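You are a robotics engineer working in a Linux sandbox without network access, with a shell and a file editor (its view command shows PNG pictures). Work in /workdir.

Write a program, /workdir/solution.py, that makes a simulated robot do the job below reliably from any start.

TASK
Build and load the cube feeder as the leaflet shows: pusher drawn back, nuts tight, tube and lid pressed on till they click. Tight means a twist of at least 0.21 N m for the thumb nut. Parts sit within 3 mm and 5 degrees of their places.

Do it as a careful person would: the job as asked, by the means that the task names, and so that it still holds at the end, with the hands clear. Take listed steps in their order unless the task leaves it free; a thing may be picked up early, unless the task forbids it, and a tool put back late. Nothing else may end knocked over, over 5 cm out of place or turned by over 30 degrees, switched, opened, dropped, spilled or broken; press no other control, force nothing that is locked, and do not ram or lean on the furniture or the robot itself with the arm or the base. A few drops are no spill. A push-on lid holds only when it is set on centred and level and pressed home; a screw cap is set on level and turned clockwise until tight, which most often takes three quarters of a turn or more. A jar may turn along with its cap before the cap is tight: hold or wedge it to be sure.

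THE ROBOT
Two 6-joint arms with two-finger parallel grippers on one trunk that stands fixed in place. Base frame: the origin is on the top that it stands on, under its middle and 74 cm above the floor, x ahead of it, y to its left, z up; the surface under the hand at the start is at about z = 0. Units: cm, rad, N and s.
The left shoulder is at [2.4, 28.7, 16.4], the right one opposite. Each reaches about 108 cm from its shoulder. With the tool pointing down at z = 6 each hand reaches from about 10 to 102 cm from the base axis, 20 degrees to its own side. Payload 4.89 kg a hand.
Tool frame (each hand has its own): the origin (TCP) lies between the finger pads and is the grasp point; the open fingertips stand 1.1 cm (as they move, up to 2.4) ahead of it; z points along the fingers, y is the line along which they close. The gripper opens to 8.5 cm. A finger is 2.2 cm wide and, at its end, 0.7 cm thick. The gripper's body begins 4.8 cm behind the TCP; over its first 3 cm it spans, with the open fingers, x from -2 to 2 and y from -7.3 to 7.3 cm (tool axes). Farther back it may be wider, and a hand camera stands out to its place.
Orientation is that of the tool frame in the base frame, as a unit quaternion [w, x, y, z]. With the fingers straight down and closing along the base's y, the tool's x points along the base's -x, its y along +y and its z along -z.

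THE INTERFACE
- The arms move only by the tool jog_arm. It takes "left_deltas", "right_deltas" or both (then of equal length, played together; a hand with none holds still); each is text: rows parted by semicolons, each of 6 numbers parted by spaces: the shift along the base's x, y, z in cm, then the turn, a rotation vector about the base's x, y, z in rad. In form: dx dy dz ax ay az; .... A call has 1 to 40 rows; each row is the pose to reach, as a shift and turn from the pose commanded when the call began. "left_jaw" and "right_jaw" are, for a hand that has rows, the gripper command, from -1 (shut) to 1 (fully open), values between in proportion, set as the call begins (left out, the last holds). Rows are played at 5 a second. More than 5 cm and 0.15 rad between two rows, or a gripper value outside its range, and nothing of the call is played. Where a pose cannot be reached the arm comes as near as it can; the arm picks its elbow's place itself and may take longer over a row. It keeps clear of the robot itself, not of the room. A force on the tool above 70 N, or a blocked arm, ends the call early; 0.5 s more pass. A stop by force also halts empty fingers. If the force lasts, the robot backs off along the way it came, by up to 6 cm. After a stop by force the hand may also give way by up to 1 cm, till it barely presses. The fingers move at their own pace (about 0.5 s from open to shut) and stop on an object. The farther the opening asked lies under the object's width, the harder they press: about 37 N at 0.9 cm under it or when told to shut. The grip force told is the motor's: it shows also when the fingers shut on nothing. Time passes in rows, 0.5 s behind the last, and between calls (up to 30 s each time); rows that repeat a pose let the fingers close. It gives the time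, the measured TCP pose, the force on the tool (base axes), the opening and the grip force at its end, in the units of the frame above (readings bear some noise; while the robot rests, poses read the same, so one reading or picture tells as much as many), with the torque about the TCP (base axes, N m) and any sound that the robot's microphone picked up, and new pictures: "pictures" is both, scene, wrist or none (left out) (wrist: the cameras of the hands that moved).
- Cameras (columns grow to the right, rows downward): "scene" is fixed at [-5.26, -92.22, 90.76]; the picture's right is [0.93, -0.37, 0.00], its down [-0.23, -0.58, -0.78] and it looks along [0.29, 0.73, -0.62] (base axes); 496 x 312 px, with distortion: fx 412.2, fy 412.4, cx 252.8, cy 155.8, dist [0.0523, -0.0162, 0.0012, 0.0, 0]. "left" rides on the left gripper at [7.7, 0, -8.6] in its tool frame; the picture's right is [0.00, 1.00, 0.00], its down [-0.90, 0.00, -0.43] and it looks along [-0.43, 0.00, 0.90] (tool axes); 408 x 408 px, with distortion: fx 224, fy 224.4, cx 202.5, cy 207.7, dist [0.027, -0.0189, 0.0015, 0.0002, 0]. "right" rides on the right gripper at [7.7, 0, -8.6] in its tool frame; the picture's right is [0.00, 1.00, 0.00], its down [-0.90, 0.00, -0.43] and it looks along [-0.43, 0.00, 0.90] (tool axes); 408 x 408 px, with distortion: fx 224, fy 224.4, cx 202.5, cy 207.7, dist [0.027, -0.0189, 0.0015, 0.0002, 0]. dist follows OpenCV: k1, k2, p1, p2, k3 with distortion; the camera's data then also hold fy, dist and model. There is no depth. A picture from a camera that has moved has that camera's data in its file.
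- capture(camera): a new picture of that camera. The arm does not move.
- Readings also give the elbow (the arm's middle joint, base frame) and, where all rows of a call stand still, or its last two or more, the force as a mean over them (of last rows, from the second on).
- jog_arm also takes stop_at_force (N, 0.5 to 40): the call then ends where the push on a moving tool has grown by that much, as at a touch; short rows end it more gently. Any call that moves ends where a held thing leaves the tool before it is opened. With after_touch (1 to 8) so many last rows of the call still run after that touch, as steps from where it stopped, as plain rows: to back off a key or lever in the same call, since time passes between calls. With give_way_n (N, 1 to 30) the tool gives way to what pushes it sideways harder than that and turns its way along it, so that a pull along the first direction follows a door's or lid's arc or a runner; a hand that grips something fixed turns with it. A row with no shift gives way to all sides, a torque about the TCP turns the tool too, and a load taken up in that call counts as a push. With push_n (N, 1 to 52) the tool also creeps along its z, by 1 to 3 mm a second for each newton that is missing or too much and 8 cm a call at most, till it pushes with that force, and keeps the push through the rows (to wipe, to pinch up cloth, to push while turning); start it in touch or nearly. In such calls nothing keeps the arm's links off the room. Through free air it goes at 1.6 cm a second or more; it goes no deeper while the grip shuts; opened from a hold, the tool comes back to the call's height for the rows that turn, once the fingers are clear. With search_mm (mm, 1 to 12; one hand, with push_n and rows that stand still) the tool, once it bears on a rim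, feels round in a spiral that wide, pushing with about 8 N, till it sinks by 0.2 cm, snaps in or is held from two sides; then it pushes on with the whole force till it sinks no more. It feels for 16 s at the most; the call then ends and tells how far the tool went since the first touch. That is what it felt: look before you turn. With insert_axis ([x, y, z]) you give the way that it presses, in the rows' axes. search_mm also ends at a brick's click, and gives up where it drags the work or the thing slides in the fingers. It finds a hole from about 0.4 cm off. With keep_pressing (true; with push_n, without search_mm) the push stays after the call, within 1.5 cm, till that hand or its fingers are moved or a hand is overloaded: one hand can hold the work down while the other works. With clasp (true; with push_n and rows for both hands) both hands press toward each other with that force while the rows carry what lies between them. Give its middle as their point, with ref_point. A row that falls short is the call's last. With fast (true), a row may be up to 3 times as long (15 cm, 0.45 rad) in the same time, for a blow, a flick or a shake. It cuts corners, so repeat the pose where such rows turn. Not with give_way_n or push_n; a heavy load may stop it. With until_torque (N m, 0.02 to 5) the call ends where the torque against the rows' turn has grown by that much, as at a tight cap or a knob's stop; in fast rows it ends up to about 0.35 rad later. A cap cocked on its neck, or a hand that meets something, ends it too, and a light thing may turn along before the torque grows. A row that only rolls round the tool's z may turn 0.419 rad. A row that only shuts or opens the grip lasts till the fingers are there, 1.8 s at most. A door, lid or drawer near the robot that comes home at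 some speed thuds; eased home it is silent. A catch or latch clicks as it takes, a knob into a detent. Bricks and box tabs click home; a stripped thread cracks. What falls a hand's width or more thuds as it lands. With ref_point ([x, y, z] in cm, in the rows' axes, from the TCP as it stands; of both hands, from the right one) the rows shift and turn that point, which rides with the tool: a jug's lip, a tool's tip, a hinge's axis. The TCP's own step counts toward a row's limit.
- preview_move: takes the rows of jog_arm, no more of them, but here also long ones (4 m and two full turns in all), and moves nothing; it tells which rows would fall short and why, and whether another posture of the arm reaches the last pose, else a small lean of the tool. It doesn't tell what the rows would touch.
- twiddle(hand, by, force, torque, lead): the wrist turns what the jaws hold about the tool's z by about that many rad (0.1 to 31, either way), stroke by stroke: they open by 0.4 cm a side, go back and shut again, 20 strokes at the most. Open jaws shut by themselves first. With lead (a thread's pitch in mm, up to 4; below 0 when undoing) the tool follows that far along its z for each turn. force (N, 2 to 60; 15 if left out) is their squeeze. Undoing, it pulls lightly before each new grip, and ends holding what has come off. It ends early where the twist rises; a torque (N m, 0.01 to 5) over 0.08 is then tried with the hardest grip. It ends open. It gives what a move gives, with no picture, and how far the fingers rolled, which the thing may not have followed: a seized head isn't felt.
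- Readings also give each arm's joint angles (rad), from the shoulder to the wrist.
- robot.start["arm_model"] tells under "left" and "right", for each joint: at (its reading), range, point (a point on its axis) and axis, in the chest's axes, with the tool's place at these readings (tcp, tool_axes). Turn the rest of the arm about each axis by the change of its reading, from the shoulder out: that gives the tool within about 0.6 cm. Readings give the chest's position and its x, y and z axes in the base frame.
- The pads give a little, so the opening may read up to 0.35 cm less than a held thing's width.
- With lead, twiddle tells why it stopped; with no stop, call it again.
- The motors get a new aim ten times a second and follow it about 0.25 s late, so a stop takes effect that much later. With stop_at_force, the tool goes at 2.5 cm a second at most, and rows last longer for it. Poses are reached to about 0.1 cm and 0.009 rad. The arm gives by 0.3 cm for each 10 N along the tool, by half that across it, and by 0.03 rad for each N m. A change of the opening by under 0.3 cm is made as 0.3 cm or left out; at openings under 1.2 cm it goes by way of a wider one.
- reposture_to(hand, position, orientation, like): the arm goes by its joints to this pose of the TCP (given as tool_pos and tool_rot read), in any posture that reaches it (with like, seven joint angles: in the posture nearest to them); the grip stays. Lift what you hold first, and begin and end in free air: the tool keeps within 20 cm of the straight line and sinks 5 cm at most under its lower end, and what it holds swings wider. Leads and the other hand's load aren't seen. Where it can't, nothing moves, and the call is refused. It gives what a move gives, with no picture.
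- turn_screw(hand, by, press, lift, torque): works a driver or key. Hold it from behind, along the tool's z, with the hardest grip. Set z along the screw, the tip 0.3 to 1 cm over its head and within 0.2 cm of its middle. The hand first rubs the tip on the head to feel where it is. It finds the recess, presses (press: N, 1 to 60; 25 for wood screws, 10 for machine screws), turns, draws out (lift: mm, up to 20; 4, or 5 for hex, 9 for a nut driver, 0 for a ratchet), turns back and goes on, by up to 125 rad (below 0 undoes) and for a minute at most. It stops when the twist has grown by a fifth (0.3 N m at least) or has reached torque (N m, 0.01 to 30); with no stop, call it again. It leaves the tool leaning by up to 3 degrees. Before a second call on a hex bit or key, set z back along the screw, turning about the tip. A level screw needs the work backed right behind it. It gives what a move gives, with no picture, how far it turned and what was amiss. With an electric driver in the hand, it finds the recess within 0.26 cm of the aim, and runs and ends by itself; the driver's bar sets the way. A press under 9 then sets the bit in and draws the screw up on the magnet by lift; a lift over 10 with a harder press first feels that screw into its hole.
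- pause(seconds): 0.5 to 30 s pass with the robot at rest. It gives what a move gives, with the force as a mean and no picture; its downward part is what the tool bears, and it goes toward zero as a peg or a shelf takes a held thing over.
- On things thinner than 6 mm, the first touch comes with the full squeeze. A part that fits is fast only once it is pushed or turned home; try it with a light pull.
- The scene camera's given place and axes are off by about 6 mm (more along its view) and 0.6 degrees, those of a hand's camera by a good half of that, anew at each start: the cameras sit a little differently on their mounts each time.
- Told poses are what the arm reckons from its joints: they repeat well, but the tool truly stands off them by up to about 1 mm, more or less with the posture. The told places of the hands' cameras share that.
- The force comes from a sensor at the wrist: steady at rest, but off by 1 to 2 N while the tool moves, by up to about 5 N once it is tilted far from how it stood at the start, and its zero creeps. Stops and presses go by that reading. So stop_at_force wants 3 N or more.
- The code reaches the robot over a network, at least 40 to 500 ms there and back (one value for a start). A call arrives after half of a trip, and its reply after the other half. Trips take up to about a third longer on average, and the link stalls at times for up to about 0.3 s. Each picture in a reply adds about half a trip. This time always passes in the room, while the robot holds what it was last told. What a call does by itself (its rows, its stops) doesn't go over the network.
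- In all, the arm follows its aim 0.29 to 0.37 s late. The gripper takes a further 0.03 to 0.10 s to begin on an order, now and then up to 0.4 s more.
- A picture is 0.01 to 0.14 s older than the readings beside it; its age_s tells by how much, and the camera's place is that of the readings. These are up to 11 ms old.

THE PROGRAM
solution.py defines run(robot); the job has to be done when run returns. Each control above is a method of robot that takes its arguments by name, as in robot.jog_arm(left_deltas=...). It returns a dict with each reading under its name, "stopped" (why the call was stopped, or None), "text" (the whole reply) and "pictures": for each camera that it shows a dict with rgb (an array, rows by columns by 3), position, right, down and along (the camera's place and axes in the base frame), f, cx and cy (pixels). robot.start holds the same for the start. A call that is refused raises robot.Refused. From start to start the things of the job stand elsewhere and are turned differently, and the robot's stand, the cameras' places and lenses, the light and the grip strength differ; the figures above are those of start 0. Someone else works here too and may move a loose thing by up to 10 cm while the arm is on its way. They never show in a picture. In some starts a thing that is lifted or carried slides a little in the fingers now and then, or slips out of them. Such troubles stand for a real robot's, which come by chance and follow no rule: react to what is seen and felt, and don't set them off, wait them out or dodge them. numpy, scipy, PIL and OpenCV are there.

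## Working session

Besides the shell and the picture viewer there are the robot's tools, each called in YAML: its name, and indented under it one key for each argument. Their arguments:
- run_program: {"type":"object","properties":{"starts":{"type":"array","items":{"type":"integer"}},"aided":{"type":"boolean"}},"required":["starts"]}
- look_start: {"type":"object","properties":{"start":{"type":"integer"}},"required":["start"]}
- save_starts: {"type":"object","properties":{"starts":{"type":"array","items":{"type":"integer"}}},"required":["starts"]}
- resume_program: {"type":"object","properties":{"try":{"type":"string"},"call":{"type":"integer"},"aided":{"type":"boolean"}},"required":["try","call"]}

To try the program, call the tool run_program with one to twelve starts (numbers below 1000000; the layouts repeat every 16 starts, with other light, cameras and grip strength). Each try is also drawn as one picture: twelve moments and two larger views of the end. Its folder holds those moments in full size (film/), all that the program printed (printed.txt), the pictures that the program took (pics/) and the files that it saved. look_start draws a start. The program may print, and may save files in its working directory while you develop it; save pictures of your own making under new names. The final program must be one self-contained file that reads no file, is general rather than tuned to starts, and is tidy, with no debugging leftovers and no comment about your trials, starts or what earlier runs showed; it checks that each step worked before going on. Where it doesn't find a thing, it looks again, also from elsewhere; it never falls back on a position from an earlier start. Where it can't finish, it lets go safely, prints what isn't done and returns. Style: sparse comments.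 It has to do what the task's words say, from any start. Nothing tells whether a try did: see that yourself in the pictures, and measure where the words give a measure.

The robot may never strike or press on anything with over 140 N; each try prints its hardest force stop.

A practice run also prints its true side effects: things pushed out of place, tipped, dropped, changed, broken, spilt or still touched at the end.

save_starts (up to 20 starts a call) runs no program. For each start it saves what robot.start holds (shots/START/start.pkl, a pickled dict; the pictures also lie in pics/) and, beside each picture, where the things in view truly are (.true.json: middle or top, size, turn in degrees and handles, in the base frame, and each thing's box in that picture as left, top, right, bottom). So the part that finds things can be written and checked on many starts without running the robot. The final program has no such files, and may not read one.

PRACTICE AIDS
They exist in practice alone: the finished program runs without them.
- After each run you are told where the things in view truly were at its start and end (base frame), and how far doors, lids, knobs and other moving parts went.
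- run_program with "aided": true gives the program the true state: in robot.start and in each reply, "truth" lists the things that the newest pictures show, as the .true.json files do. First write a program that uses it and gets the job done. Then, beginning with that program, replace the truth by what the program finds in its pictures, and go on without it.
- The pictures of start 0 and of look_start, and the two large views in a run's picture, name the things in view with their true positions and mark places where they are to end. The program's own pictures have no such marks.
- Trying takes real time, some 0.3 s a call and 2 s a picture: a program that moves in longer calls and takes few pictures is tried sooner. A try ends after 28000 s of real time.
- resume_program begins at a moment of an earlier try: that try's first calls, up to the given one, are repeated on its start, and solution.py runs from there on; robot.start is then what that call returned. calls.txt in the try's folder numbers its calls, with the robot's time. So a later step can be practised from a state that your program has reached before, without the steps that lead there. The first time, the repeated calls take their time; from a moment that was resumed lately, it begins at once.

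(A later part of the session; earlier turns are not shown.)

```bash
cd /workdir/dev; sed -n 1,420p p4_task.py
```

```text
# ---------------------------------------------------------------- the job

ORDER = ("pusher", "bridge", "first nut", "second nut", "tube", "red cube", "yellow cube", "green cube", "lid")
PUSHER_BACK, PUSHER_ENTRY = -3.9, 0.55
LID_DEPTH = 0.8
MOST_FAILURES = 14
NUT_WIDTH, RUN_DOWN, NUT_TWIST, LEAST_TWIST = 2.9, 25.0, 0.31, 0.26
CLOSE_UPS = ((-1, 4.5, 15), (-8, -4.5, 15))
FEEDER_LEVELS = BOARD_TOP + np.array([FLOOR, 2.3, BLOCK_TOP, SOCKET_TOP, DECK + TUBE_HEIGHT])
LEVEL = (1, 1, 0.001, 1e-4, 1e-4, 0.2)


def note(*words):
    print(*words)


class Hands:
    """Moves the arms about without touching anything."""

    def __init__(self, robot):
        readings = dict(robot.start)
        self.arms = {side: Arm(robot, side, readings) for side in ("left", "right")}
        self.bench = Bench()
        self.parts = self.bench.parts
        self.busy = self.upset = None

    def outline(self, arm, width):
        """Points on the hand and its load, also where the load would hang if it slid."""
        points = hand_points(round(width, 1))
        if arm.part is None:
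            return points
        load = apply(arm.grip, arm.part.shape.hull)
        return np.vstack([points, load, load + arm.overlap * UP])

    def route(self, arm, start, goal, roll, width):
        """Poses from start to goal that climb over whatever lies between. A load is carried low."""
        points = self.outline(arm, max(arm.width, width or 0))
        far = norm(goal[:2, 3] - start[:2, 3]) > 4 or norm(turn_between(start, goal)) > 0.3
        floor = 0 if not far else 2.0 if arm.part else 7.5
        level = placed(goal, (*goal[:2, 3], start[2, 3]))
        poses = [start] + arm.line(start, level, roll, 3.0)
        ends = np.array([start[2, 3], goal[2, 3]])
        lows = np.full(len(poses), ends.min()) if arm.part else np.linspace(*ends, len(poses))
        heights = []
        for T, z in zip(poses, lows):
            z = max(z, floor - (points @ T[2, :3]).min())
            while z < 40 and self.bench.room(placed(T, (*T[:2, 3], z)), points, arm.part)[1] < 0.5 + 0.7 * far:
                z += 0.7
            heights.append(z)
        heights[0], heights[-1] = max(heights[0], ends[0]), max(heights[-1], ends[1])
        apart = np.abs(np.subtract.outer(range(len(poses)), range(len(poses))))
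        heights = (np.array(heights) - 3.0 * np.maximum(apart - 1, 0)).max(1)
        poses = [placed(T, (*T[:2, 3], z)) for T, z in zip(poses, heights)]
        up = arm.line(start, poses[0]) if heights[0] > ends[0] + 0.1 else []
        down = poses[-1:] + arm.line(poses[-1], goal, stride=2.5) if heights[-1] > ends[1] + 0.1 else []
        return up + poses[0 if up else 1:] + down

    def travel(self, arm, goal, width=None):
        q = arm.solve(goal, 0, 0.05)
        if q is None:
            raise Trouble(f"the {arm.side} arm cannot reach {goal[:3, 3].round(1)}")
        start, roll = arm.tool, arm.roll_sign * (q[-1] - arm.joints[-1])
        path = self.route(arm, start, goal, roll, width)
        if any(arm.solve(T, -0.5, 0.03) is None for T in path[1:-1:2]):
            path = self.detour(arm, goal, width) or path
        arm.follow(path + [goal], width)
        if norm(arm.tool[:3, 3] - goal[:3, 3]) > 0.3 or norm(turn_between(arm.tool, goal)) > 0.02:
            arm.move(goal)
        if norm(arm.tool[:3, 3] - goal[:3, 3]) > 0.5 or norm(turn_between(arm.tool, goal)) > 0.04:
            arm.missed.append(goal)
            raise Trouble(f"the {arm.side} arm fell short of {goal[:3, 3].round(1)}")

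    def detour(self, arm, goal, width):
        """A way round, farther out from the arm's foot, with the turning done out there."""
        points = self.outline(arm, max(arm.width, width or 0))
        for distance in (8, 15):
            stops = [arm.tool, arm.tool, goal, goal]
            for k in (1, 2):
                out = stops[k][:2, 3] - arm.points[0][:2]
                push = np.clip(25 + distance - norm(out), 0, distance)
                stops[k] = shifted(stops[k], (*(out / norm(out) * push), 2))
                while stops[k][2, 3] < 40 and min(self.bench.room(stops[k], points, arm.part)) < 1.5:
                    stops[k] = shifted(stops[k], UP)
            angles = [arm.joints] + [arm.solve(T, 0, 0.05) for T in stops[1:]]
            if all(q is not None for q in angles):
                path = sum((self.route(arm, A, B, arm.roll_sign * (b[-1] - a[-1]), width)
                            for A, B, a, b in zip(stops, stops[1:], angles, angles[1:])), [])
                if all(arm.solve(T, -0.5, 0.03) is not None for T in path[1:-1:2]):
                    note("detour", distance)
                    return path
        note("no detour")
        return None

    def take_turn(self, arm):
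        """Gets the other arm out of the way."""
        if self.busy is not arm:
            other = next(other for other in self.arms.values() if other is not arm)
            self.travel(other, other.rest)
            self.busy = arm

    def leaning(self, arm, point, lean):
        """A turn that leans the hand's top away from the arm's foot."""
        out = np.r_[point[:2] - arm.points[0][:2], 0]
        return pose(turn=lean * np.cross(UP, out / norm(out)))

    def view_poses(self, arm, point, offsets, yaw):
        """Tool poses that put the camera at these offsets from a point, turned as near to yaw as can be reached."""
        points = self.outline(arm, arm.width if arm.part else FULL_OPEN)
        for rise, lean, turn in itertools.product((0, 4, 9), (0, 0.3, 0.55), (0, 0.6, -0.6, 1.3, -1.3, 2.1, -2.1, PI)):
            R = self.leaning(arm, point, lean) @ rot_z(yaw + turn)
            poses = [placed(R @ DOWN, point + apply(R, offset + rise * UP) - apply(R @ DOWN, CAMERA[:3, 3]))
                     for offset in offsets]
            if all(min(self.bench.room(T, points, arm.part)) > 1.0 and arm.solve(T) is not None for T in poses):
                return poses
        raise Trouble(f"the {arm.side} camera cannot get a view of {point.round(1)}")

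    def look_at(self, arm, point, offsets, yaw=0.0):
        self.take_turn(arm)
        views = []
        for T in self.view_poses(arm, np.asarray(point, float), np.array(offsets, float), yaw):
            self.travel(arm, T, None if arm.part else FULL_OPEN)
            views.append(arm.look())
            views[-1].discount_plate(self.bench.assembly())
        return views

    def arms_near(self, point, bias=0.0):
        sides = ("left", "right") if point[1] > self.bench.base[1, 3] / 2 + bias else ("right", "left")
        return [self.arms[side] for side in sides]


class Finder(Hands):
    """Keeps track of where things are."""

    def survey(self, x=36.0, height=42.0):
        R, views = rot_y(0.21) @ DOWN, []
        for side, ys in (("left", (24, 4)), ("right", (-36, -16))):
            arm = self.arms[side]
            if arm.tool[2, 3] < 29:
                self.travel(arm, placed(DOWN, (max(arm.tool[0, 3], 38), arm.tool[1, 3], 31)))
            self.take_turn(arm)
            for y in ys:
                self.travel(arm, placed(R, (x, y, height) - apply(R, CAMERA[:3, 3])), FULL_OPEN)
                views.append(arm.look())
        return views

    def sight_base(self, views):
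        fits = []
        for T in base_guesses(views):
            near = sorted(views, key=lambda v: norm(v.camera[:2, 3] - T[:2, 3]))[:1]
            blockers = [(shape, T @ inv(self.bench.base) @ place) for shape, place in self.bench.assembly()[1:]]
            T = align(BASE, T, near, (5, 4, 3, 2, 1.5), (3, 3, 0.3, 0.01, 0.01, 1), blockers=blockers)
            fits.append((support(BASE, T, near, blockers=blockers), T))
        score, T = max(fits, key=lambda f: f[0], default=(0, None))
        note("base seen", [round(f[0], 2) for f in fits])
        if score < 0.5:
            raise Trouble("the feeder base is not in view")
        self.move_base(placed(T, (*T[:2, 3], BOARD_TOP)))

    def move_base(self, T):
        for part in self.parts.values():
            if part.fitted:
                part.pose = T @ inv(self.bench.base) @ part.pose
        self.bench.base = T

    def track_base(self, views, held=(), spread=FLAT):
        """Updates the base's pose; tells whether it is still about where it was."""
        blockers = self.bench.assembly()[1:] + list(held)
        T = align(BASE, self.bench.base, views, (6, 4, 3, 2, 1.5, 1.2), spread, blockers=blockers)
        score = support(BASE, T, views, blockers=blockers)
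        note("base", round(score, 2), (T[:3, 3] - self.bench.base[:3, 3]).round(3), round(np.degrees(wrap(yaw_of(T) - yaw_of(self.bench.base))), 2))
        if score > 0.5:
            self.move_base(T)
        return score > 0.5

    def check_base(self, arm, views, strict=False):
        if not self.track_base(views):
            self.find_base(arm)
            if strict:
                raise Trouble("the feeder base is not where it was")

    def find_base(self, arm):
        views = self.look_at(arm, self.bench.base[:3, 3], [(-2, 0, 32)])
        self.sight_base(views)
        views = self.look_at(arm, self.bench.base[:3, 3], [(-1, 4, 28), (-8, -4, 28)])
        if not self.track_base(views, spread=(3, 3, 0.02, 0.01, 0.01, 1)):
            raise Trouble("the feeder base cannot be made out")

    def calibrate_arm(self, arm):
        middle = apply(self.bench.base, (0, 0, 3))
        views = self.look_at(arm, middle, [(-1, 0, 24)])
        for yaw, offset in ((0.0, (-10, 0, 15)), (1.5, (-7, 0, 16)), (-1.5, (-7, 0, 16)), (-2.4, (-4, 0, 17))):
            views += self.look_at(arm, middle, [offset], arm.sign * yaw)
        T = calibrate(arm.eye, BASE, self.bench.base, views, 0.02)
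        scores = [support(BASE, T, [view]) for view in views]
        note("calibrated", arm.side, np.round(scores, 2), arm.eye.mount[:3, 3].round(3),
             np.degrees(turn_between(np.eye(4), arm.eye.mount)).round(2), round(arm.eye.zoom, 4),
             T[:3, 3].round(2), np.degrees(turn_between(np.eye(4), T)).round(2))
        if min(scores) < 0.5:
            arm.eye.mount, arm.eye.zoom = np.eye(4), 1.0
            raise Trouble("the views of the base do not agree")
        arm.calibrated = True
        self.move_base(T)

    def take_stock(self):
        bench = self.bench
        views = self.survey()
        bench.board = find_board(views)
        bench.leaflet = None if bench.board is None else find_leaflet(views, bench.board)
        if bench.leaflet is None:
            raise Trouble("the board or the leaflet is not in view")
        self.sight_base(views)
        for side in ("right", "left"):
            if not self.arms[side].calibrated:
                self.calibrate_arm(self.arms[side])
        bench.board = align(BOARD, bench.board, views, (4, 3, 2, 1.5), FLAT)
        note("board", bench.board[:2, 3].round(2), np.degrees(yaw_of(bench.board)).round(1), "leaflet", bench.leaflet[:2, 3].round(1))
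        for part in self.parts.values():
            part.pose = None
        for part in self.parts.values():
            self.sight(part, views, 0.55)
        bench.note_clutter(views)

    def blockers_for(self, part, on_feeder=None):
        """What may hide the part or pass for it; for a part that lies on the feeder, only the latter."""
        if self.bench.on_feeder(part.middle) if on_feeder is None else on_feeder:
            return [(p.shape, p.pose) for p in self.parts.values()
                    if p is not part and p.pose is not None and p.colour == part.colour]
        return [(shape, T) for shape, T in self.bench.things(part)
                if shape is not LEAFLET and (shape is not BASE or part.colour == "dark")]

    def loose_parts(self):
        return [p for p in self.parts.values() if not p.fitted and all(p is not arm.part for arm in self.arms.values())]

    def sight(self, part, views, least, near=None, on_feeder=False):
        """Takes the best match wherever the part's colour shows in the work area, if it is good enough."""
        bench, shown = self.bench, self.blockers_for(part, on_feeder)
        top = max(apply(T, shape.corners)[:, 2].max() for shape, T in bench.assembly())
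        levels = [z for z in FEEDER_LEVELS if z < top + 0.5] if on_feeder else [BOARD_TOP]
        spots = [(view, uv, view.point_at(uv, z + part.shape.centre[2]), z)
                 for view in views for uv in blobs(view, part, shown) for z in levels]
        spots.sort(key=lambda s: norm(s[2] - s[0].camera[:3, 3]))
        done, found = [], []
        for view, uv, point, z in spots:
            wanted = bench.on_feeder(point) if on_feeder else bench.in_work_area(view.point_at(uv, 2 * part.shape.middle[2]))
            if not wanted or any(norm(point - p) < 1.2 for p in done) or (near is not None and norm((point - near)[:2]) > 18):
                continue
            done.append(point)
            others = sorted((v for v in views if v is not view and v.sees(point)[0]),
                            key=lambda v: norm(v.camera[:3, 3] - point))
            score, T = recognise(part, [view] + others[:1], uv, z if on_feeder else bench.level_at(point), bench.bed_gap, shown, 3)
            middle, gaps = apply(T, part.shape.middle), bench.gap(apply(T, part.shape.hull), part)
            if bench.in_work_area(middle) and np.percentile(gaps, 12) > -0.15:
                found.append((score - 0.1 * sum(norm(middle - p) < 2 for p in part.false_alarms), T))
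        found.sort(key=lambda f: -f[0])
        note("sighted", part.name, on_feeder, [(round(float(s), 2), apply(T, part.shape.middle).round(1).tolist(), round(np.degrees(tilt_of(T)))) for s, T in found[:2]])
        if found and found[0][0] > least:
            part.pose = found[0][1]
            return True
        return False

    def search(self, part):
        """Looks round where the part was last seen, then on the feeder and over the whole bench from several heights."""
        if part.last_seen is not None:
            spot = np.r_[part.last_seen[:2], BOARD_TOP]
            if self.sight(part, self.look_at(self.arms_near(spot)[0], spot, [(-2, 5, 30), (-6, -5, 30)]), 0.62, spot):
                return
        for turn, (x, height, least) in enumerate(((36, 42, 0.58), (28, 38, 0.5), (42, 46, 0.42))):
            if part.last_seen is not None or turn == 2:
                spot = apply(self.bench.base, (0, 0, 4))
                views = self.look_at(self.arms_near(spot)[0], spot, [(-1, 4, 23), (-5, -4, 23)], (0, 1.3, -1.3)[turn])
                if self.sight(part, views, least + 0.03, on_feeder=True):
                    return
            if self.sight(part, self.survey(x, height), least):
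                return
        raise Trouble(f"the {part.name} is nowhere to be seen")

    def lose(self, part, where=None):
        part.last_seen = part.middle if where is None else where
        part.pose, part.fitted, part.fast, part.sought = None, False, False, False

    def review(self, views):
        """Makes sure that the loose parts in these views are still where they were."""
        for part in self.loose_parts():
            if part.pose is not None:
                share = coverage(part, part.pose, views, self.blockers_for(part), unseen=1.0)
                if share < 0.4:
                    note("doubtful", part.name, round(share, 2))
                    if not self.sight(part, views, 0.62, part.middle) and share < 0.15:
                        self.lose(part)

    def round_up(self, wanted):
        """Looks for the wanted part, and once for any other that is lost, lest the hand run into it."""
        if wanted.pose is None:
            self.search(wanted)
        for part in self.loose_parts():
            if part.pose is None and not part.sought:
                part.sought = True
                with contextlib.suppress(Trouble):
                    self.search(part)

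    def overlook(self, arm, part):
        """Looks over the way from the part to the base."""
        views = self.look_at(arm, (2 * part.middle + self.bench.base[:3, 3]) / 3, [(-5, 0, 32)])
        if views[0].sees(apply(self.bench.base, BASE.hull)).mean() > 0.6:
            self.check_base(arm, views)
        self.review(views)

    def examine(self, arm, part):
        """Measures a loose part from close by."""
        middle, heights = part.middle, apply(part.pose, part.shape.corners)[:, 2]
        views = self.look_at(arm, (*middle[:2], heights.max()), CLOSE_UPS, (0, 0, 1.3, -1.3)[part.failures % 4])
        blockers = self.blockers_for(part)
        uv = views[0].project(apply(part.pose, part.shape.centre))[0]
        floor = max(self.bench.level_at(middle), heights.min() - 0.3)
        score, T = recognise(part, views, uv, floor, self.bench.bed_gap, blockers, 6, part.pose)
        note("examined", part.name, arm.side, round(score, 2), apply(T, part.shape.middle).round(2), np.degrees([yaw_of(T), tilt_of(T)]).round(1))
        if score < 0.6:
            part.false_alarms.append(middle)
            self.lose(part)
            raise Trouble(f"the {part.name} is not where it was")
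        part.pose = self.steadied(part, T, views, blockers)
        return views

    def steadied(self, part, T, views, blockers=()):
        """A part that is nearly level lies quite level, and as high as what it lies on."""
        if tilt_of(T) > 0.07:
            return T
        level = self.bench.level_at(T[:3, 3])
        grounded = abs(T[2, 3] - level) < 0.25
        T = placed(rot_z(yaw_of(T)), (*T[:2, 3], level if grounded else T[2, 3]))
        return align(part.shape, T, views, (2, 1.5, 1.2), (3, 3, 0.006 if grounded else 0.3, 1e-4, 1e-4, 1), blockers=blockers)

    def track(self, part, views, held=()):
        """Refines where a fitted part stands, at its known height."""
        blockers = self.bench.assembly(part) + list(held)
        T = align(part.shape, part.pose, views, (3, 2, 1.5, 1.2), LEVEL, blockers=blockers)
        score = support(part.shape, T, views, blockers=blockers)
        note("tracked", part.name, round(score, 2), (T[:3, 3] - part.pose[:3, 3]).round(2), round(np.degrees(wrap(yaw_of(T) - yaw_of(part.pose))), 1))
        if score > 0.45 and norm(T[:3, 3] - part.pose[:3, 3]) < 0.25:
            part.pose = T


class Handler(Finder):
    """Picks parts up and sets them down."""

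    def grasp_room(self, part, grasp, T):
        """How freely the open hand comes down to this grasp on the part lying at T; below 0 if it does not."""
        points, tool = hand_points(grasp.opening), T @ grasp.tool
        drop = reach_of(grasp.width) - reach_of(grasp.opening)
        least = 1.0
        for z in (drop, -1.5, -3.5):
            ground, things = self.bench.room(tool @ pose((0, 0, z)), points, part)
            least = min(least, 3 * (ground - 0.12), things - 0.2)
            if least < 0:
                break
        return least

    @staticmethod
    def reachable(arm, tool):
        return all(arm.solve(tool @ pose((0, 0, z))) is not None for z in (0, -4))

    def pick(self, arm, part, grasp, views):
        """Checks from just above that the part is still there, and grips it."""
        self.travel(arm, part.pose @ grasp.tool @ pose((0, 0, -3.5)), grasp.opening)
        view = arm.look()
        T = align(part.shape, part.pose, [view], (4, 3, 2), (1, 1, 0.01, 0.01, 0.01, 0.3), held=True)
        there, moved = support(part.shape, T, [view], held=True), norm(apply(T, part.shape.middle) - part.middle)
        note("above", part.name, round(there, 2), (T[:3, 3] - part.pose[:3, 3]).round(2), "lean", round(np.degrees(lean_of(arm.tool))), "depth", grasp.depth, "w", grasp.width)
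        if there < 0.4 or moved > 0.35:
            raise Trouble(f"the {part.name} has moved")
        blockers = self.blockers_for(part)
        T = align(part.shape, part.pose, views + [view], (2, 1.5, 1.2), blockers=blockers)
        part.pose = self.steadied(part, T, views + [view], blockers)
        goal = part.pose @ grasp.tool
        if arm.feel(goal, 6, 0.5) and norm(arm.tool[:3, 3] - goal[:3, 3]) > 0.3:
            raise Trouble(f"the fingers met something beside the {part.name}")
        arm.settle(goal, tolerance=0.07)
        arm.set_width(grasp.width + 0.25)
        arm.set_width(0)
        note("gripped", part.name, arm.width, arm.reading("finger_force"), arm.force)
        if not grasp.width - 0.45 < arm.width < grasp.width + 0.3:
            arm.set_width(max(grasp.opening, arm.width + 0.8))
            raise Trouble(f"the fingers did not close on the {part.name}")
        arm.part, arm.grasp, arm.grip = part, grasp, self.centred(inv(arm.tool) @ part.pose, grasp)
        part.pose = None

    @staticmethod
    def centred(grip, grasp):
        """The pads square and centre the part; only its place between them is kept."""
        error = grip @ grasp.tool
        return pose((error[0, 3], 0, error[2, 3]), (0, turn_between(np.eye(4), error)[1], 0)) @ inv(grasp.tool)

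    @staticmethod
    def lift(arm):
        arm.move(shifted(arm.tool, 2.5 * UP), stride=1.0)

    @staticmethod
    def check_grip(arm, view):
        """Measures how the part sits between the fingers; it must still be straight and well held."""
        score, grip = measure_grip(view, arm.part, arm.grip)
        if score > 0.42:
            arm.grip = grip
        swing = tilt_of(arm.grip @ arm.grasp.tool)
        if score <= 0.42 or arm.overlap < 0.3 or swing > (0.16 if arm.part.shape in (PUSHER, CUBE) else 0.07):
            raise Trouble(f"the {arm.part.name} has slid in the fingers")

    def release(self, arm):
        arm.part = None
        arm.set_width(arm.grasp.opening)
        arm.back_off(4)

    def free_spots(self, arm, part, near):
        """Empty places on the board that are easy to reach, best first."""
        grid = np.array([(x, y, BOARD_TOP) for x in np.arange(-9, 9.1, 1.5) for y in np.arange(-24, 24.1, 1.5)])
        need = np.hypot(*np.ptp(part.shape.corners, axis=0)[:2]) / 2 if part.shape is not TUBE else 3.5
        scored = []
        for point in apply(self.bench.board, grid):
            if self.bench.off_board(point) < -need - 0.5 and norm(point[:2] - arm.points[0][:2]) > 31:
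```

```bash
cd /workdir/dev; sed -n 421,811p p4_task.py
```

```text
                around = [point + np.r_[xy, z] for xy in polygon(0, 0, need, 8) for z in (0.6, 2)]
                gap = self.bench.gap(np.array(around + [point + UP]), part).min()
                wide = self.bench.gap(point + np.c_[polygon(0, 0, need + 3, 12), np.full(12, 2.0)], part).min()
                if gap > 1.0:
                    scored.append((gap + wide - 0.12 * norm(point - near), point))
        spots = []
        for _, point in sorted(scored, key=lambda s: -s[0]):
            if all(norm(point - other) > 5 for other in spots):
                spots.append(point)
        return spots[:5]

    def landing(self, arm, part, grasp, R, spots, tool):
        """A pose on a free spot, lying as R, to which this grasp can bring the part."""
        yaws = sorted(spins(12), key=lambda S: norm(turn_between(tool, S @ R @ grasp.tool)))
        for spot, S in itertools.product(spots, yaws):
            T = rest_at(part.shape, S @ R, spot, BOARD_TOP)
            if self.grasp_room(part, grasp, T) > 0 and self.reachable(arm, T @ grasp.tool):
                return T
        return None

    def moving_plan(self, arm, part):
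        """A grasp, and a place where it leaves the part upright or at least nearer to it."""
        upright = [S for S in part.symmetries if part.shape is CUBE] or [np.eye(4)]
        sides = [] if tilt_of(part.pose) < 2 else [rot_x(PI / 2), rot_x(-PI / 2), rot_y(PI / 2), rot_y(-PI / 2)]
        spots, options = self.free_spots(arm, part, part.middle), []
        for grasp in handling_grasps(part, 1.25):
            lean = lean_of(part.pose @ grasp.tool)
            for extra, R in [(0, max(upright, key=lambda S: tilt_of(S @ grasp.tool)))] + [(3, R) for R in sides]:
                end_lean = lean_of(R @ grasp.tool)
                if end_lean < 1.25:
                    options.append((extra + lean ** 2 + end_lean ** 2 - 0.6 * min(grasp.depth, 0.8) - 0.4 * grasp.play, grasp, R))
        tried = 0
        for cost, grasp, R in sorted(options, key=lambda o: o[0]):
            tool = part.pose @ grasp.tool
            low = apply(rest_at(part.shape, R, (0, 0), 0) @ grasp.tool, hand_points(grasp.opening))[:, 2].min()
            if low > 0.2 and self.grasp_room(part, grasp, part.pose) > 0 and self.reachable(arm, tool):
                T = self.landing(arm, part, grasp, R, spots, tool)
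                tried += 1
                if T is not None:
                    return grasp, T
                if tried > 6:
                    break
        return None

    def set_down(self, arm, T):
        self.travel(arm, shifted(T @ inv(arm.grip), (arm.overlap + 0.8) * UP))
        score, grip = measure_grip(arm.look(), arm.part, arm.grip)
        if score > 0.55 and norm(turn_between(arm.grip, grip)) > 0.1 and arm.solve(T @ inv(grip)) is not None:
            if self.bench.room(T @ inv(grip), hand_points(arm.grasp.opening))[0] > 0.1:
                arm.grip = grip
                arm.move(shifted(T @ inv(grip), 1.5 * UP))
        goal = T @ inv(arm.grip)
        arm.feel(shifted(goal, -0.6 * UP), 3.5, 0.25)
        note("set down", arm.part.name, (arm.tool[:3, 3] - goal[:3, 3]).round(2))
        arm.part.pose = T
        self.release(arm)

    def put_aside(self, arm):
        part = arm.part
        R = arm.tool @ arm.grip
        R = placed(R if tilt_of(R) > 0.5 else rot_z(yaw_of(R)), np.zeros(3))
        T = self.landing(arm, part, arm.grasp, R, self.free_spots(arm, part, arm.tool[:3, 3]), arm.tool)
        if T is None:
            raise Trouble(f"there is no room to put the {part.name} down")
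        self.set_down(arm, T)


class Builder(Handler):
    """Puts each part in its place."""

    def home_of(self, part):
        chute = self.bench.base @ pose((CHUTE_X, 0, 0))
        if part.shape is PUSHER:
            return self.bench.base @ pose((PUSHER_BACK, 0, FLOOR))
        if part.shape is BRIDGE:
            return chute @ pose((0, 0, BLOCK_TOP))
        if part.shape is NUT:
            return chute @ pose((0, STUD_Y if part.name == "first nut" else -STUD_Y, DECK))
        if part.shape is TUBE:
            return self.parts["bridge"].pose @ pose((0, 0, DECK - BLOCK_TOP))
        if part.shape is LID:
            return self.parts["tube"].pose @ pose((0, 0, TUBE_HEIGHT - LID_DEPTH))
        return chute @ pose((0, 0, FLOOR + CUBE_SIZE * (ORDER.index(part.name) - ORDER.index("red cube"))))

    def place_of(self, part):
        """Where the hand brings the part, and how far above that it first comes near other parts."""
        if part.shape is PUSHER:
            return self.home_of(part) @ pose((PUSHER_ENTRY, 0, 0)), BLOCK_TOP - FLOOR
        if part.shape is CUBE:
            return self.parts["tube"].pose @ pose((0, 0, TUBE_HEIGHT - 1.3)), 1.3
        entries = {BRIDGE: STUD_TOP - BLOCK_TOP, NUT: STUD_TOP - DECK, TUBE: SOCKET_TOP - DECK, LID: LID_DEPTH}
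        return self.home_of(part), entries[part.shape]

    def fitting_plan(self, arm, part):
        """The best grasp that both takes the part where it lies and puts it in its place."""
        if tilt_of(part.pose) > 0.07:
            return None
        place, options = self.place_of(part)[0], []
        for grasp in fitting_grasps(part):
            tool = part.pose @ grasp.tool
            room = self.grasp_room(part, grasp, part.pose)
            if room > 0:
                options.append((room + 0.6 * grasp.play + 0.15 * np.cos(yaw_of(tool @ DOWN)), grasp, tool))
        for _, grasp, tool in sorted(options, key=lambda o: -o[0]):
            if not self.reachable(arm, tool):
                continue
            ends = []
            for S in (S for S in part.symmetries if S[2, 2] > 0.9):
                end = place @ S @ grasp.tool
                q = arm.solve(end)
                if q is not None and self.bench.gap(apply(shifted(end, UP), HAND_BODY), part).min() > 1:
                    ends.append((arm.roll_sign * q[-1] if part.shape is NUT else abs(yaw_of(end @ DOWN)), S, end))
            if part.shape is NUT and len(ends) < 10:
                return None
            if ends:
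                return grasp, min(ends, key=lambda e: e[0])[1]
        return None

    def lies_in_place(self, part):
        """Whether a loose part already stands in its place, though maybe not home."""
        home = self.home_of(part)
        x, y, z = apply(inv(home), part.middle) - part.shape.middle
        turn = tilt_of(part.pose) if part.shape is NUT else turn_apart(part, part.pose, home)
        return abs(x) < (5 if part.shape is PUSHER else 0.3) and abs(y) < 0.3 and z < 0.9 and turn < 0.1

    def arm_for(self, part):
        arms = self.arms_near(part.middle, -6 if part.shape in (PUSHER, BRIDGE, NUT) else 6)
        for plan in (self.fitting_plan, self.moving_plan):
            for arm in arms:
                if plan(arm, part):
                    return arm
        return arms[0]

    def fetch(self, part):
        """Brings the part to its place, after setting it straight if need be; gives the arm and its goal."""
        self.round_up(part)
        self.overlook(self.arm_for(part), part)
        self.round_up(part)
        for _ in range(5):
            arm = self.arm_for(part)
            views = self.examine(arm, part)
            plan, in_place = self.fitting_plan(arm, part), self.lies_in_place(part)
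            if plan:
                self.pick(arm, part, plan[0], views)
                if in_place:
                    return arm, shifted(arm.tool, (self.place_of(part)[0] - arm.tool @ arm.grip)[2, 3] * UP)
                self.lift(arm)
                return arm, self.line_up(arm, plan[1])
            plan = None if in_place else self.moving_plan(arm, part)
            if plan:
                self.pick(arm, part, plan[0], views)
                self.lift(arm)
                self.set_down(arm, plan[1])
        raise Trouble(f"the {part.name} lies where it cannot be taken")

    def line_up(self, arm, symmetry):
        """Brings the held part to just above its place, by a picture that shows both."""
        part = arm.part
        for _ in range(2):
            place, entry = self.place_of(part)
            self.travel(arm, shifted(place @ symmetry, (entry + max(arm.overlap + 0.3, 1.3)) * UP) @ inv(arm.grip))
            view = arm.look()
            self.check_grip(arm, view)
            held = [(part.shape, view.tool @ arm.grip)]
            if self.track_base([view], held):
                break
            self.find_base(arm)
        else:
            raise Trouble("the feeder base is not where it was")
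        if part.shape in (TUBE, CUBE, LID):
            self.track(self.parts["bridge" if part.shape is TUBE else "tube"], [view], held)
        place, entry = self.place_of(part)
        goal = place @ symmetry @ inv(arm.grip)
        arm.settle(shifted(goal, (entry + 0.45) * UP), arm.grip[:3, 3])
        return goal

    def slide_in(self, arm, goal, force, slack):
        """Lowers the held part into its place, feeling for the way in if it catches."""
        arm.feel(shifted(goal, -0.3 * UP), 4, 0.25)
        note("lowered", (arm.tool[:3, 3] - goal[:3, 3]).round(2), arm.force)
        for options in ({}, {"search_mm": 3}):
            if arm.tool[2, 3] > goal[2, 3] + slack:
                arm.press(force, **options)
                note("pressed", options, (arm.tool[:3, 3] - goal[:3, 3]).round(2), arm.force)
        if arm.tool[2, 3] > goal[2, 3] + slack or not arm.holding:
            raise Trouble(f"the {arm.part.name} did not go in")

    def seat_pusher(self, arm, goal):
        self.slide_in(arm, goal, 6, 0.3)
        arm.move(shifted(arm.tool, 0.07 * UP))
        ahead = (inv(self.home_of(arm.part)) @ arm.tool @ arm.grip)[0, 3]
        arm.feel(shifted(arm.tool, -(ahead + 0.35) * self.bench.base[:3, 0]), 3, 0.12)
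        note("drawn back", apply(inv(self.bench.base), (arm.tool @ arm.grip)[:3, 3]).round(2), arm.force)

    def seat_bridge(self, arm, goal):
        self.slide_in(arm, goal, 9, 0.3)

    def seat_nut(self, arm, goal):
        self.slide_in(arm, shifted(goal, 0.65 * UP), 5, 0.3)
        arm.roll(arm.roll_left(), push_n=3, until_torque=0.22)
        note("started", (arm.tool[:3, 3] - goal[:3, 3]).round(2), arm.force)

    def snap_in(self, arm, goal):
        arm.heard = ""
        self.slide_in(arm, goal, 9, 0.55)
        for force in (27, 34, 42):
            arm.press(force, 1.6)
            note("pressed home", (arm.tool[:3, 3] - goal[:3, 3]).round(2), arm.force)
            if "snap" in arm.heard or "click" in arm.heard:
                arm.part.fast = True
                arm.back_off(0.02 * max(arm.force[2], 0))
                return
        raise Trouble(f"the {arm.part.name} did not click")

    def seat_cube(self, arm, goal):
        if arm.feel(goal, 4, 0.25) and arm.tool[2, 3] > goal[2, 3] + 0.4:
            self.slide_in(arm, goal, 6, 0.4)

    def over_nut(self, part, turn, tips):
        """The tool on the nut's axis, its fingertips at this height over the base's foot."""
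        return shifted(self.home_of(part) @ rot_z(turn) @ DOWN, (tips - DECK + reach_of(NUT_WIDTH)) * UP)

    def run_down(self, arm, part):
        """Spins the nut with a light grip, the fingertips above the socket, till it bears."""
        point = self.over_nut(part, 0, SOCKET_TOP + 0.18)[:3, 3]
        if norm(arm.tool[:3, 3] - point) > 0.6:
            self.travel(arm, placed(DOWN, point + 2 * UP), 4.4)
            arm.move(placed(DOWN, point), stride=0.6)
        stroke, turned = 5.75, 0.0
        for _ in range(10):
            arm.roll(min(arm.roll_left() - stroke, 0), width=4.0)
            left = arm.roll_left()
            stopped = arm.roll(stroke, point - arm.tool[:3, 3], NUT_WIDTH - 0.4, until_torque=0.12)["stopped"]
            turned += left - arm.roll_left()
            note("stroke", (arm.tool[:3, 3] - point).round(2), arm.force, round(arm.twist, 2), arm.width, round(left - arm.roll_left(), 1), round(turned, 1))
            if abs(arm.width - NUT_WIDTH) > 0.25:
                arm.set_width(4.4)
                self.lose(part)
                raise Trouble(f"the {part.name} is not on its stud")
            if stopped and (turned > RUN_DOWN or left - arm.roll_left() < 1.5):
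                return

    def wrench(self, arm, part):
        """Turns the nut in small steps with a deep, hard grip beside the socket; gives the twist that it bore."""
        starts = [self.over_nut(part, side * PI / 2 + 0.2, DECK + 0.65) for side in (1, -1)]
        starts = [(arm.solve(T, 0, 0.6), T) for T in starts]
        starts = [(abs(q[-1] - arm.joints[-1]), T) for q, T in starts if q is not None]
        if not starts:
            raise Trouble(f"the {part.name} is out of reach")
        start, best = min(starts, key=lambda s: s[0])[1], 0.0
        arm.set_width(NUT_WIDTH + 0.8)
        arm.roll(arm.roll_sign * (arm.inverse(start)[-1] - arm.joints[-1]), 0.3 * UP, NUT_WIDTH + 0.8)
        for stroke in range(4):
            arm.settle(shifted(start, (0.6 if stroke == 0 else 0) * UP), tolerance=0.06)
            if stroke == 0 and arm.feel(start, 5, 0.25) and arm.tool[2, 3] > start[2, 3] + 0.2:
                raise Trouble(f"the fingers met something beside the {part.name}")
            zero, twists = arm.steady_twist(), []
            arm.set_width(0)
            while len(twists) < 6 and max(twists, default=0) < NUT_TWIST:
                arm.play([np.r_[0, 0, 0, 0.075 * arm.tool[:3, 2]]] * 2)
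                twists.append(arm.twist - zero)
            best = max(best, *twists)
            note("wrenched", round(zero, 2), np.round(twists, 2), arm.force, arm.width)
            arm.set_width(NUT_WIDTH + 0.8)
            if not 0.07 < best < NUT_TWIST:
                break
        arm.move(shifted(arm.tool, 0.6 * UP))
        return best

    def tighten(self, arm, part):
        self.take_turn(arm)
        for _ in range(3):
            self.run_down(arm, part)
            if self.wrench(arm, part) > LEAST_TWIST:
                part.fast = True
                return
        part.fitted = part.fast
        raise Trouble(f"the {part.name} does not come tight")

    def confirm(self, arm, part):
        """Sees whether the part sits in its place."""
        top = apply(self.home_of(part), part.shape.corners)[:, 2].max()
        views = self.look_at(arm, (*part.middle[:2], top), CLOSE_UPS, (0, 1.3, -1.3)[part.failures % 3])
        self.check_base(arm, views, strict=True)
        home, blockers = self.home_of(part), self.bench.assembly(part)
        T = align(part.shape, home, views, (6, 5, 4, 3, 2, 1.5, 1.2), (1, 1, 0.5, 0.05, 0.05, 0.3), blockers=blockers)
        score, error = support(part.shape, T, views, blockers=blockers), inv(home) @ T
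        share = coverage(part, home, views, self.blockers_for(part))
        turn = tilt_of(error) if part.shape is NUT else norm(turn_between(home, T))
        note("confirm", part.name, round(score, 2), round(share, 2), error[:3, 3].round(2), np.degrees([tilt_of(error), yaw_of(error)]).round(1))
        felt = part.fast and share > 0.3 and part.failures > 1  # the click or the twist outweighs a poor picture
        if not felt and (score < 0.45 or norm(error[:2, 3]) > 0.28 or abs(error[2, 3]) > 0.35 or turn > 0.08):
            if not part.fast or share < 0.1:
                self.lose(part)
                part.pose = T if score > 0.6 else None
            raise Trouble(f"the {part.name} does not sit in its place")
        self.track(part, views)

    def confirm_cube(self, arm, part):
        """Looks down the tube at how deep the cube lies."""
        views = self.look_at(arm, apply(self.parts["tube"].pose, (0, 0, TUBE_HEIGHT)), [(0, 2.2, 14), (0, -2.2, 14)])
        self.check_base(arm, views, strict=True)
        face = shifted(self.home_of(part), CUBE_SIZE * UP)
        rim = self.parts["tube"].pose[2, 3] + TUBE_HEIGHT - face[2, 3]
        match, height = face_height(views, face, part.colour, np.arange(-1, rim + 2.8, 0.1))
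        note("confirm", part.name, round(match, 2), round(height, 2))
        if match < 0.5 or height > rim + 0.3:
            self.lose(part)
            raise Trouble(f"the {part.name} is not in the tube")
        if height > 0.6:
            self.parts["pusher"].fitted = self.parts["pusher"].done = False
            raise Trouble(f"the {part.name} has stuck on its way down")

    def fit(self, part):
        if not part.fitted:
            arm, goal = self.fetch(part)
            {PUSHER: self.seat_pusher, BRIDGE: self.seat_bridge, NUT: self.seat_nut, TUBE: self.snap_in,
             CUBE: self.seat_cube, LID: self.snap_in}[part.shape](arm, goal)
            part.pose, part.fitted, arm.part = self.home_of(part), True, None
            if part.shape is not NUT:
                self.release(arm)
        if part.shape is NUT:
            self.tighten(self.busy, part)
            self.busy.back_off(3)
        (self.confirm_cube if part.shape is CUBE else self.confirm)(self.busy, part)

    def recover(self):
        """Gets the hand free and empty after a step went wrong."""
        arm = self.busy
        if arm is None:
            return
        if arm.part is not None:
            arm.set_width(0)
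            if not arm.holding:
                part, arm.part = arm.part, None
                self.lose(part, arm.tool[:3, 3])
                if part.shape is CUBE and self.bench.on_feeder(part.last_seen):
                    part.pose, part.fitted = self.home_of(part), True  # it may have fallen into the tube
        if arm.tool[2, 3] < 25:
            arm.back_off(4)
        if arm.part is not None:
            self.put_aside(arm)

    def attempt(self, step, *arguments):
        """Gives what went wrong, if anything did."""
        try:
            if self.upset:
                self.recover()
            step(*arguments)
            self.upset = None
        except (Trouble, ValueError, cv2.error) as trouble:
            note("TROUBLE", trouble)
            self.upset = trouble
        return self.upset

    def build(self):
        if all(self.attempt(self.take_stock) for _ in range(3)):
            return
        steps = [self.parts[name] for name in ORDER]
        while not all(part.done for part in steps):
            part = next(part for part in steps if not part.done)
            if self.attempt(self.fit, part):
                part.failures += 1
                if part.failures > MOST_FAILURES:
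                    return
            else:
                part.done = True
                if part.shape in (TUBE, LID):
                    self.parts["pusher"].done = False  # to be looked at once more

    def withdraw(self):
        """Leaves both hands empty and clear of the work."""
        arm = self.busy
        if arm is None:
            return
        if all(self.attempt(lambda: None) for _ in range(2)) and arm.part is not None:
            with contextlib.suppress(Trouble):
                arm.feel(placed(arm.tool, (*arm.tool[:2, 3], 0)), 4)
            with contextlib.suppress(Trouble):
                self.release(arm)
        with contextlib.suppress(Trouble):
            self.travel(arm, arm.rest)


def run(robot):
    builder = Builder(robot)
    builder.build()
    cause = builder.upset
    builder.withdraw()
    undone = [name for name in ORDER if not builder.parts[name].done]
    print(f"Not done: {', '.join(undone)}. Stopped because {cause}." if undone else "The feeder is built and loaded.")
```

```bash
cd /workdir/dev; cat dbg.py lib.py ed.py sv.py show.py; ls; ls ../runs
```

```text
# ==== dev hooks
import pickle as _pk, time as _time
_LOG=[]; _SEEN=[]
_old_look=Arm.look
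def _look(self):
    v=_old_look(self); _LOG.append(0); v.n=len(_LOG)-1
    _pk.dump((self.side,self.readings['pictures'][self.side],v.tool,v.width,self.eye.mount,self.eye.zoom,self.eye.tint),open('v%03d.pkl'%v.n,'wb'))
    return v
Arm.look=_look
_NC=[0]; _T=[0]
_old_call=Arm.call
def _call(self,control,**a):
    r=_old_call(self,control,**a); _NC[0]+=1; _T[0]=r.get('time',_T[0])
    extra={k:v for k,v in r.items() if not k.startswith(('left_','right_','chest','left ','right ','stopped')) and k not in('text','pictures','truth','time','taken','stops so far')}
    st=r.get('stopped') or ''
    if 'changed by as much as was asked' in st: st=''
    if st or extra: note('   >',control,st[:160],extra or '',self.tool[:3,3].round(2),self.force)
    return r
Arm.call=_call
np.set_printoptions(suppress=True)
def note(*w):
    with open('log.txt','a') as f: print('[c%d v%d %ds]'%(_NC[0],len(_LOG)-1,_T[0]),*w,file=f)
    if w[0] in('TROUBLE','GAVE UP') and not(w[0]=='TROUBLE' and _SEEN.count(str(w[1])[:30])>1 or _SEEN.append(str(w[1])[:30])): print('[c%d]'%_NC[0],*[str(x)[:110] for x in w[1:]])
_old_support=support
def support(shape,T,views,**o):
    s=_old_support(shape,T,views,**o)
    if len(views)<=2 and views[0].camera[2,3]<38 and shape in _SH:
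        with open('fits.pkl','ab') as f: _pk.dump((_SH[shape],T,[v.n for v in views],s),f)
    return s
_SH={BASE:'BASE',CUBE:'CUBE',PUSHER:'PUSHER',BRIDGE:'BRIDGE',NUT:'NUT',TUBE:'TUBE',LID:'LID'}
def _enc(k,v): return v.name if isinstance(v,Part) else v.__dict__ if k in('eye','grasp') and v is not None else v
def save_state(b,name,extra=None):
    st=dict(bench={k:getattr(b.bench,k) for k in('board','leaflet','base','clutter')},parts={n:{k:v for k,v in p.__dict__.items() if k not in('shape','rests','symmetries')} for n,p in b.parts.items()},
      arms={s:{k:_enc(k,v) for k,v in a.__dict__.items() if k not in('robot','readings')} for s,a in b.arms.items()},busy=b.busy.side,extra=extra)
    _pk.dump(st,open('c%d.state'%_NC[0],'wb'))
def load_state(robot,path):
    st=_pk.load(open(path,'rb')); b=Builder.__new__(Builder); b.bench=Bench(); b.parts=b.bench.parts; b.bench.__dict__.update(st['bench']); b.arms={}; rd=dict(robot.start)
    for n,d in st['parts'].items(): b.parts[n].__dict__.update(d)
    for s,d in st['arms'].items():
        a=Arm.__new__(Arm); a.__dict__.update(d); a.robot,a.readings=robot,rd; a.eye=Eye(); a.eye.__dict__.update(d['eye']); a.part=b.parts.get(d['part']); b.arms[s]=a
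        if d['grasp']: a.grasp=Grasp.__new__(Grasp); a.grasp.__dict__.update(d['grasp'])
    b.busy=b.arms[st['busy']]; b.upset=None; b.extra=st['extra']; return b
def _wrap(cls,name):
    old=getattr(cls,name)
    def f(self,*a,**k):
        if self.busy is not None and self.bench.base is not None: save_state(self,name,[x for x in a if isinstance(x,np.ndarray)])
        return old(self,*a,**k)
    setattr(cls,name,f)
for _n in('fit','seat_nut','snap_in','seat_cube','seat_bridge','seat_pusher','recover','line_up','wrench','confirm','confirm_cube','set_down'): _wrap(Builder,_n)
import sys,pickle,glob,os
exec(open('/workdir/dev/p1_geometry.py').read()); exec(open('/workdir/dev/p2_vision.py').read()); exec(open('/workdir/dev/p3_motion.py').read())
_E={}
def loadv(run,n,fresh=False):
    side,pic,tool,width,mount,zoom,tint=pickle.load(open(f'{run}/v{n:03d}.pkl','rb'))
    e=Eye(); e.mount,e.zoom,e.tint=mount,zoom,tint
    if fresh: e=_E.setdefault((run,side),Eye())
    v=View(pic,tool,width,e); v.rgb=np.asarray(pic['rgb']); v.side=side; return v
def fits(run):
    out=[]
    try:
        with open(f'{run}/fits.pkl','rb') as f:
            while True: out.append(pickle.load(f))
    except (EOFError,FileNotFoundError): pass
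    return out
def overlay(v,items,S=3,crop=None,held=True):
    im=cv2.resize(v.rgb,None,fx=S,fy=S,interpolation=cv2.INTER_CUBIC).copy()
    cols=[(255,0,255),(0,255,0),(255,255,0),(0,255,255),(255,0,0)]
    for k,(sh,T) in enumerate(items):
        X,uv,n=visible_edges(v,sh,T,[],held)
        for p in uv: cv2.circle(im,tuple(np.round((p+.5)*S-.5).astype(int)),1,cols[k%5],-1)
    if crop: im=im[crop[1]*S:crop[3]*S,crop[0]*S:crop[2]*S]
    return im
def save(ims,cols=2,path='/workdir/m.png'):
    h=max(i.shape[0] for i in ims); w=max(i.shape[1] for i in ims); rows=(len(ims)+cols-1)//cols
    o=np.zeros((rows*h,cols*w,3),np.uint8)
    for k,i in enumerate(ims): o[k//cols*h:k//cols*h+i.shape[0],k%cols*w:k%cols*w+i.shape[1]]=i
    cv2.imwrite(path,o[...,::-1])
def rundir(a):
    return a if os.path.isdir(a) else sorted(glob.glob(f'/workdir/runs/{a}*'))[0]
note=print
def sub(path,old,new,cnt=1):
    s=open(path).read(); assert s.count(old)>=1,(path,old[:60]); open(path,'w').write(s.replace(old,new) if cnt==0 else s.replace(old,new,cnt))
def between(path,a,b,new):
    s=open(path).read(); i=s.index(a); j=s.index(b,i) if b else len(s); open(path,'w').write(s[:i]+new+s[j:])
P1,P2,P3,P4='p1_geometry.py','p2_vision.py','p3_motion.py','p4_task.py'
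# sv.py run scale cols [crop=x0,y0,x1,y1] [raw] n n n : show views with last fits
from lib import *
run=rundir(sys.argv[1]); S=float(sys.argv[2]); cols=int(sys.argv[3]); F=fits(run); crop=None; raw=False; ims=[]
for a in sys.argv[4:]:
    if a.startswith('crop='): crop=list(map(int,a[5:].split(','))); continue
    if a=='raw': raw=True; continue
    if a=='fit': raw=False; continue
    n=int(a); v=loadv(run,n); best={}
    for name,T,vs,s in F:
        if n in vs and (name not in best or s>best[name][0] or len(vs)==1): best[name]=(s,T)
    S=int(S) if S==int(S) else S
    im=overlay(v,[] if raw else [(globals()[k],T) for k,(s,T) in best.items()],S,crop)
    cv2.putText(im,a,(4,16),0,.6,(255,255,255),2); ims.append(im)
save(ims,cols)
# show.py scale cols half run:n[:shape] ... crops around the last fit of that shape
from lib import *
S=float(sys.argv[1]); S=int(S) if S==int(S) else S; cols=int(sys.argv[2]); h=int(sys.argv[3]); ims=[]
for a in sys.argv[4:]:
    r,n,*k=a.split(':'); r=rundir(r); n=int(n); v=loadv(r,n); it=[]; crop=None
    if k:
        F=[(s,T) for name,T,vs,s in fits(r) if name==k[0] and n in vs]
        T=max(F,key=lambda f:f[0])[1]; sh=globals()[k[0]]; it=[] if 'raw' in k else [(sh,T)]
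        u=np.clip(v.project(apply(T,sh.middle))[0].astype(int),h,408-h); crop=(u[0]-h,u[1]-h,u[0]+h,u[1]+h)
    im=overlay(v,it,S if k else S*2*h/408,crop); cv2.putText(im,a[-16:],(4,16),0,.5,(255,255,255),1); ims.append(im)
save(ims,cols)
D.pkl
base.py
colstat.py
dbg.py
dims.py
e.py
e1.py
e2.py
e3.py
e4.py
e5.py
ed.py
fit_base.py
fit_fing.py
fit_parts.py
geo.py
hands.py
lib.py
mk.sh
mont.py
nodbg.py
p1_geometry.py
p2_vision.py
p3_motion.py
p4_task.py
show.py
sv.py
t1.py
t2.py
t3.py
t4.py
t5.py
t6.py
t7.py
t8.py
tb.py
tblack.py
tc.py
tcal.py
tcube.py
tcv.py
tfun.py
th.py
thand.py
tl.py
tred.py
truth.py
tsurvey.py
tt.py
v1.py
x1.py
x2.py
002_start7
003_start10
004_start10
005_start10
006_start10
007_start0
007_start1
007_start2
007_start3
007_start4
007_start6
007_start7
007_start8
008_start10
009_start10
010_start10
011_start10
012_start10
013_start10
014_start21
015_start0
015_start10
016_start0
017_start0
018_start1
018_start3
018_start4
018_start7
019_start11
019_start3
019_start4
019_start8
020_start12
020_start13
020_start14
020_start2
020_start3
020_start6
020_start8
020_start9
021_start12
021_start13
021_start14
021_start2
021_start6
021_start9
```

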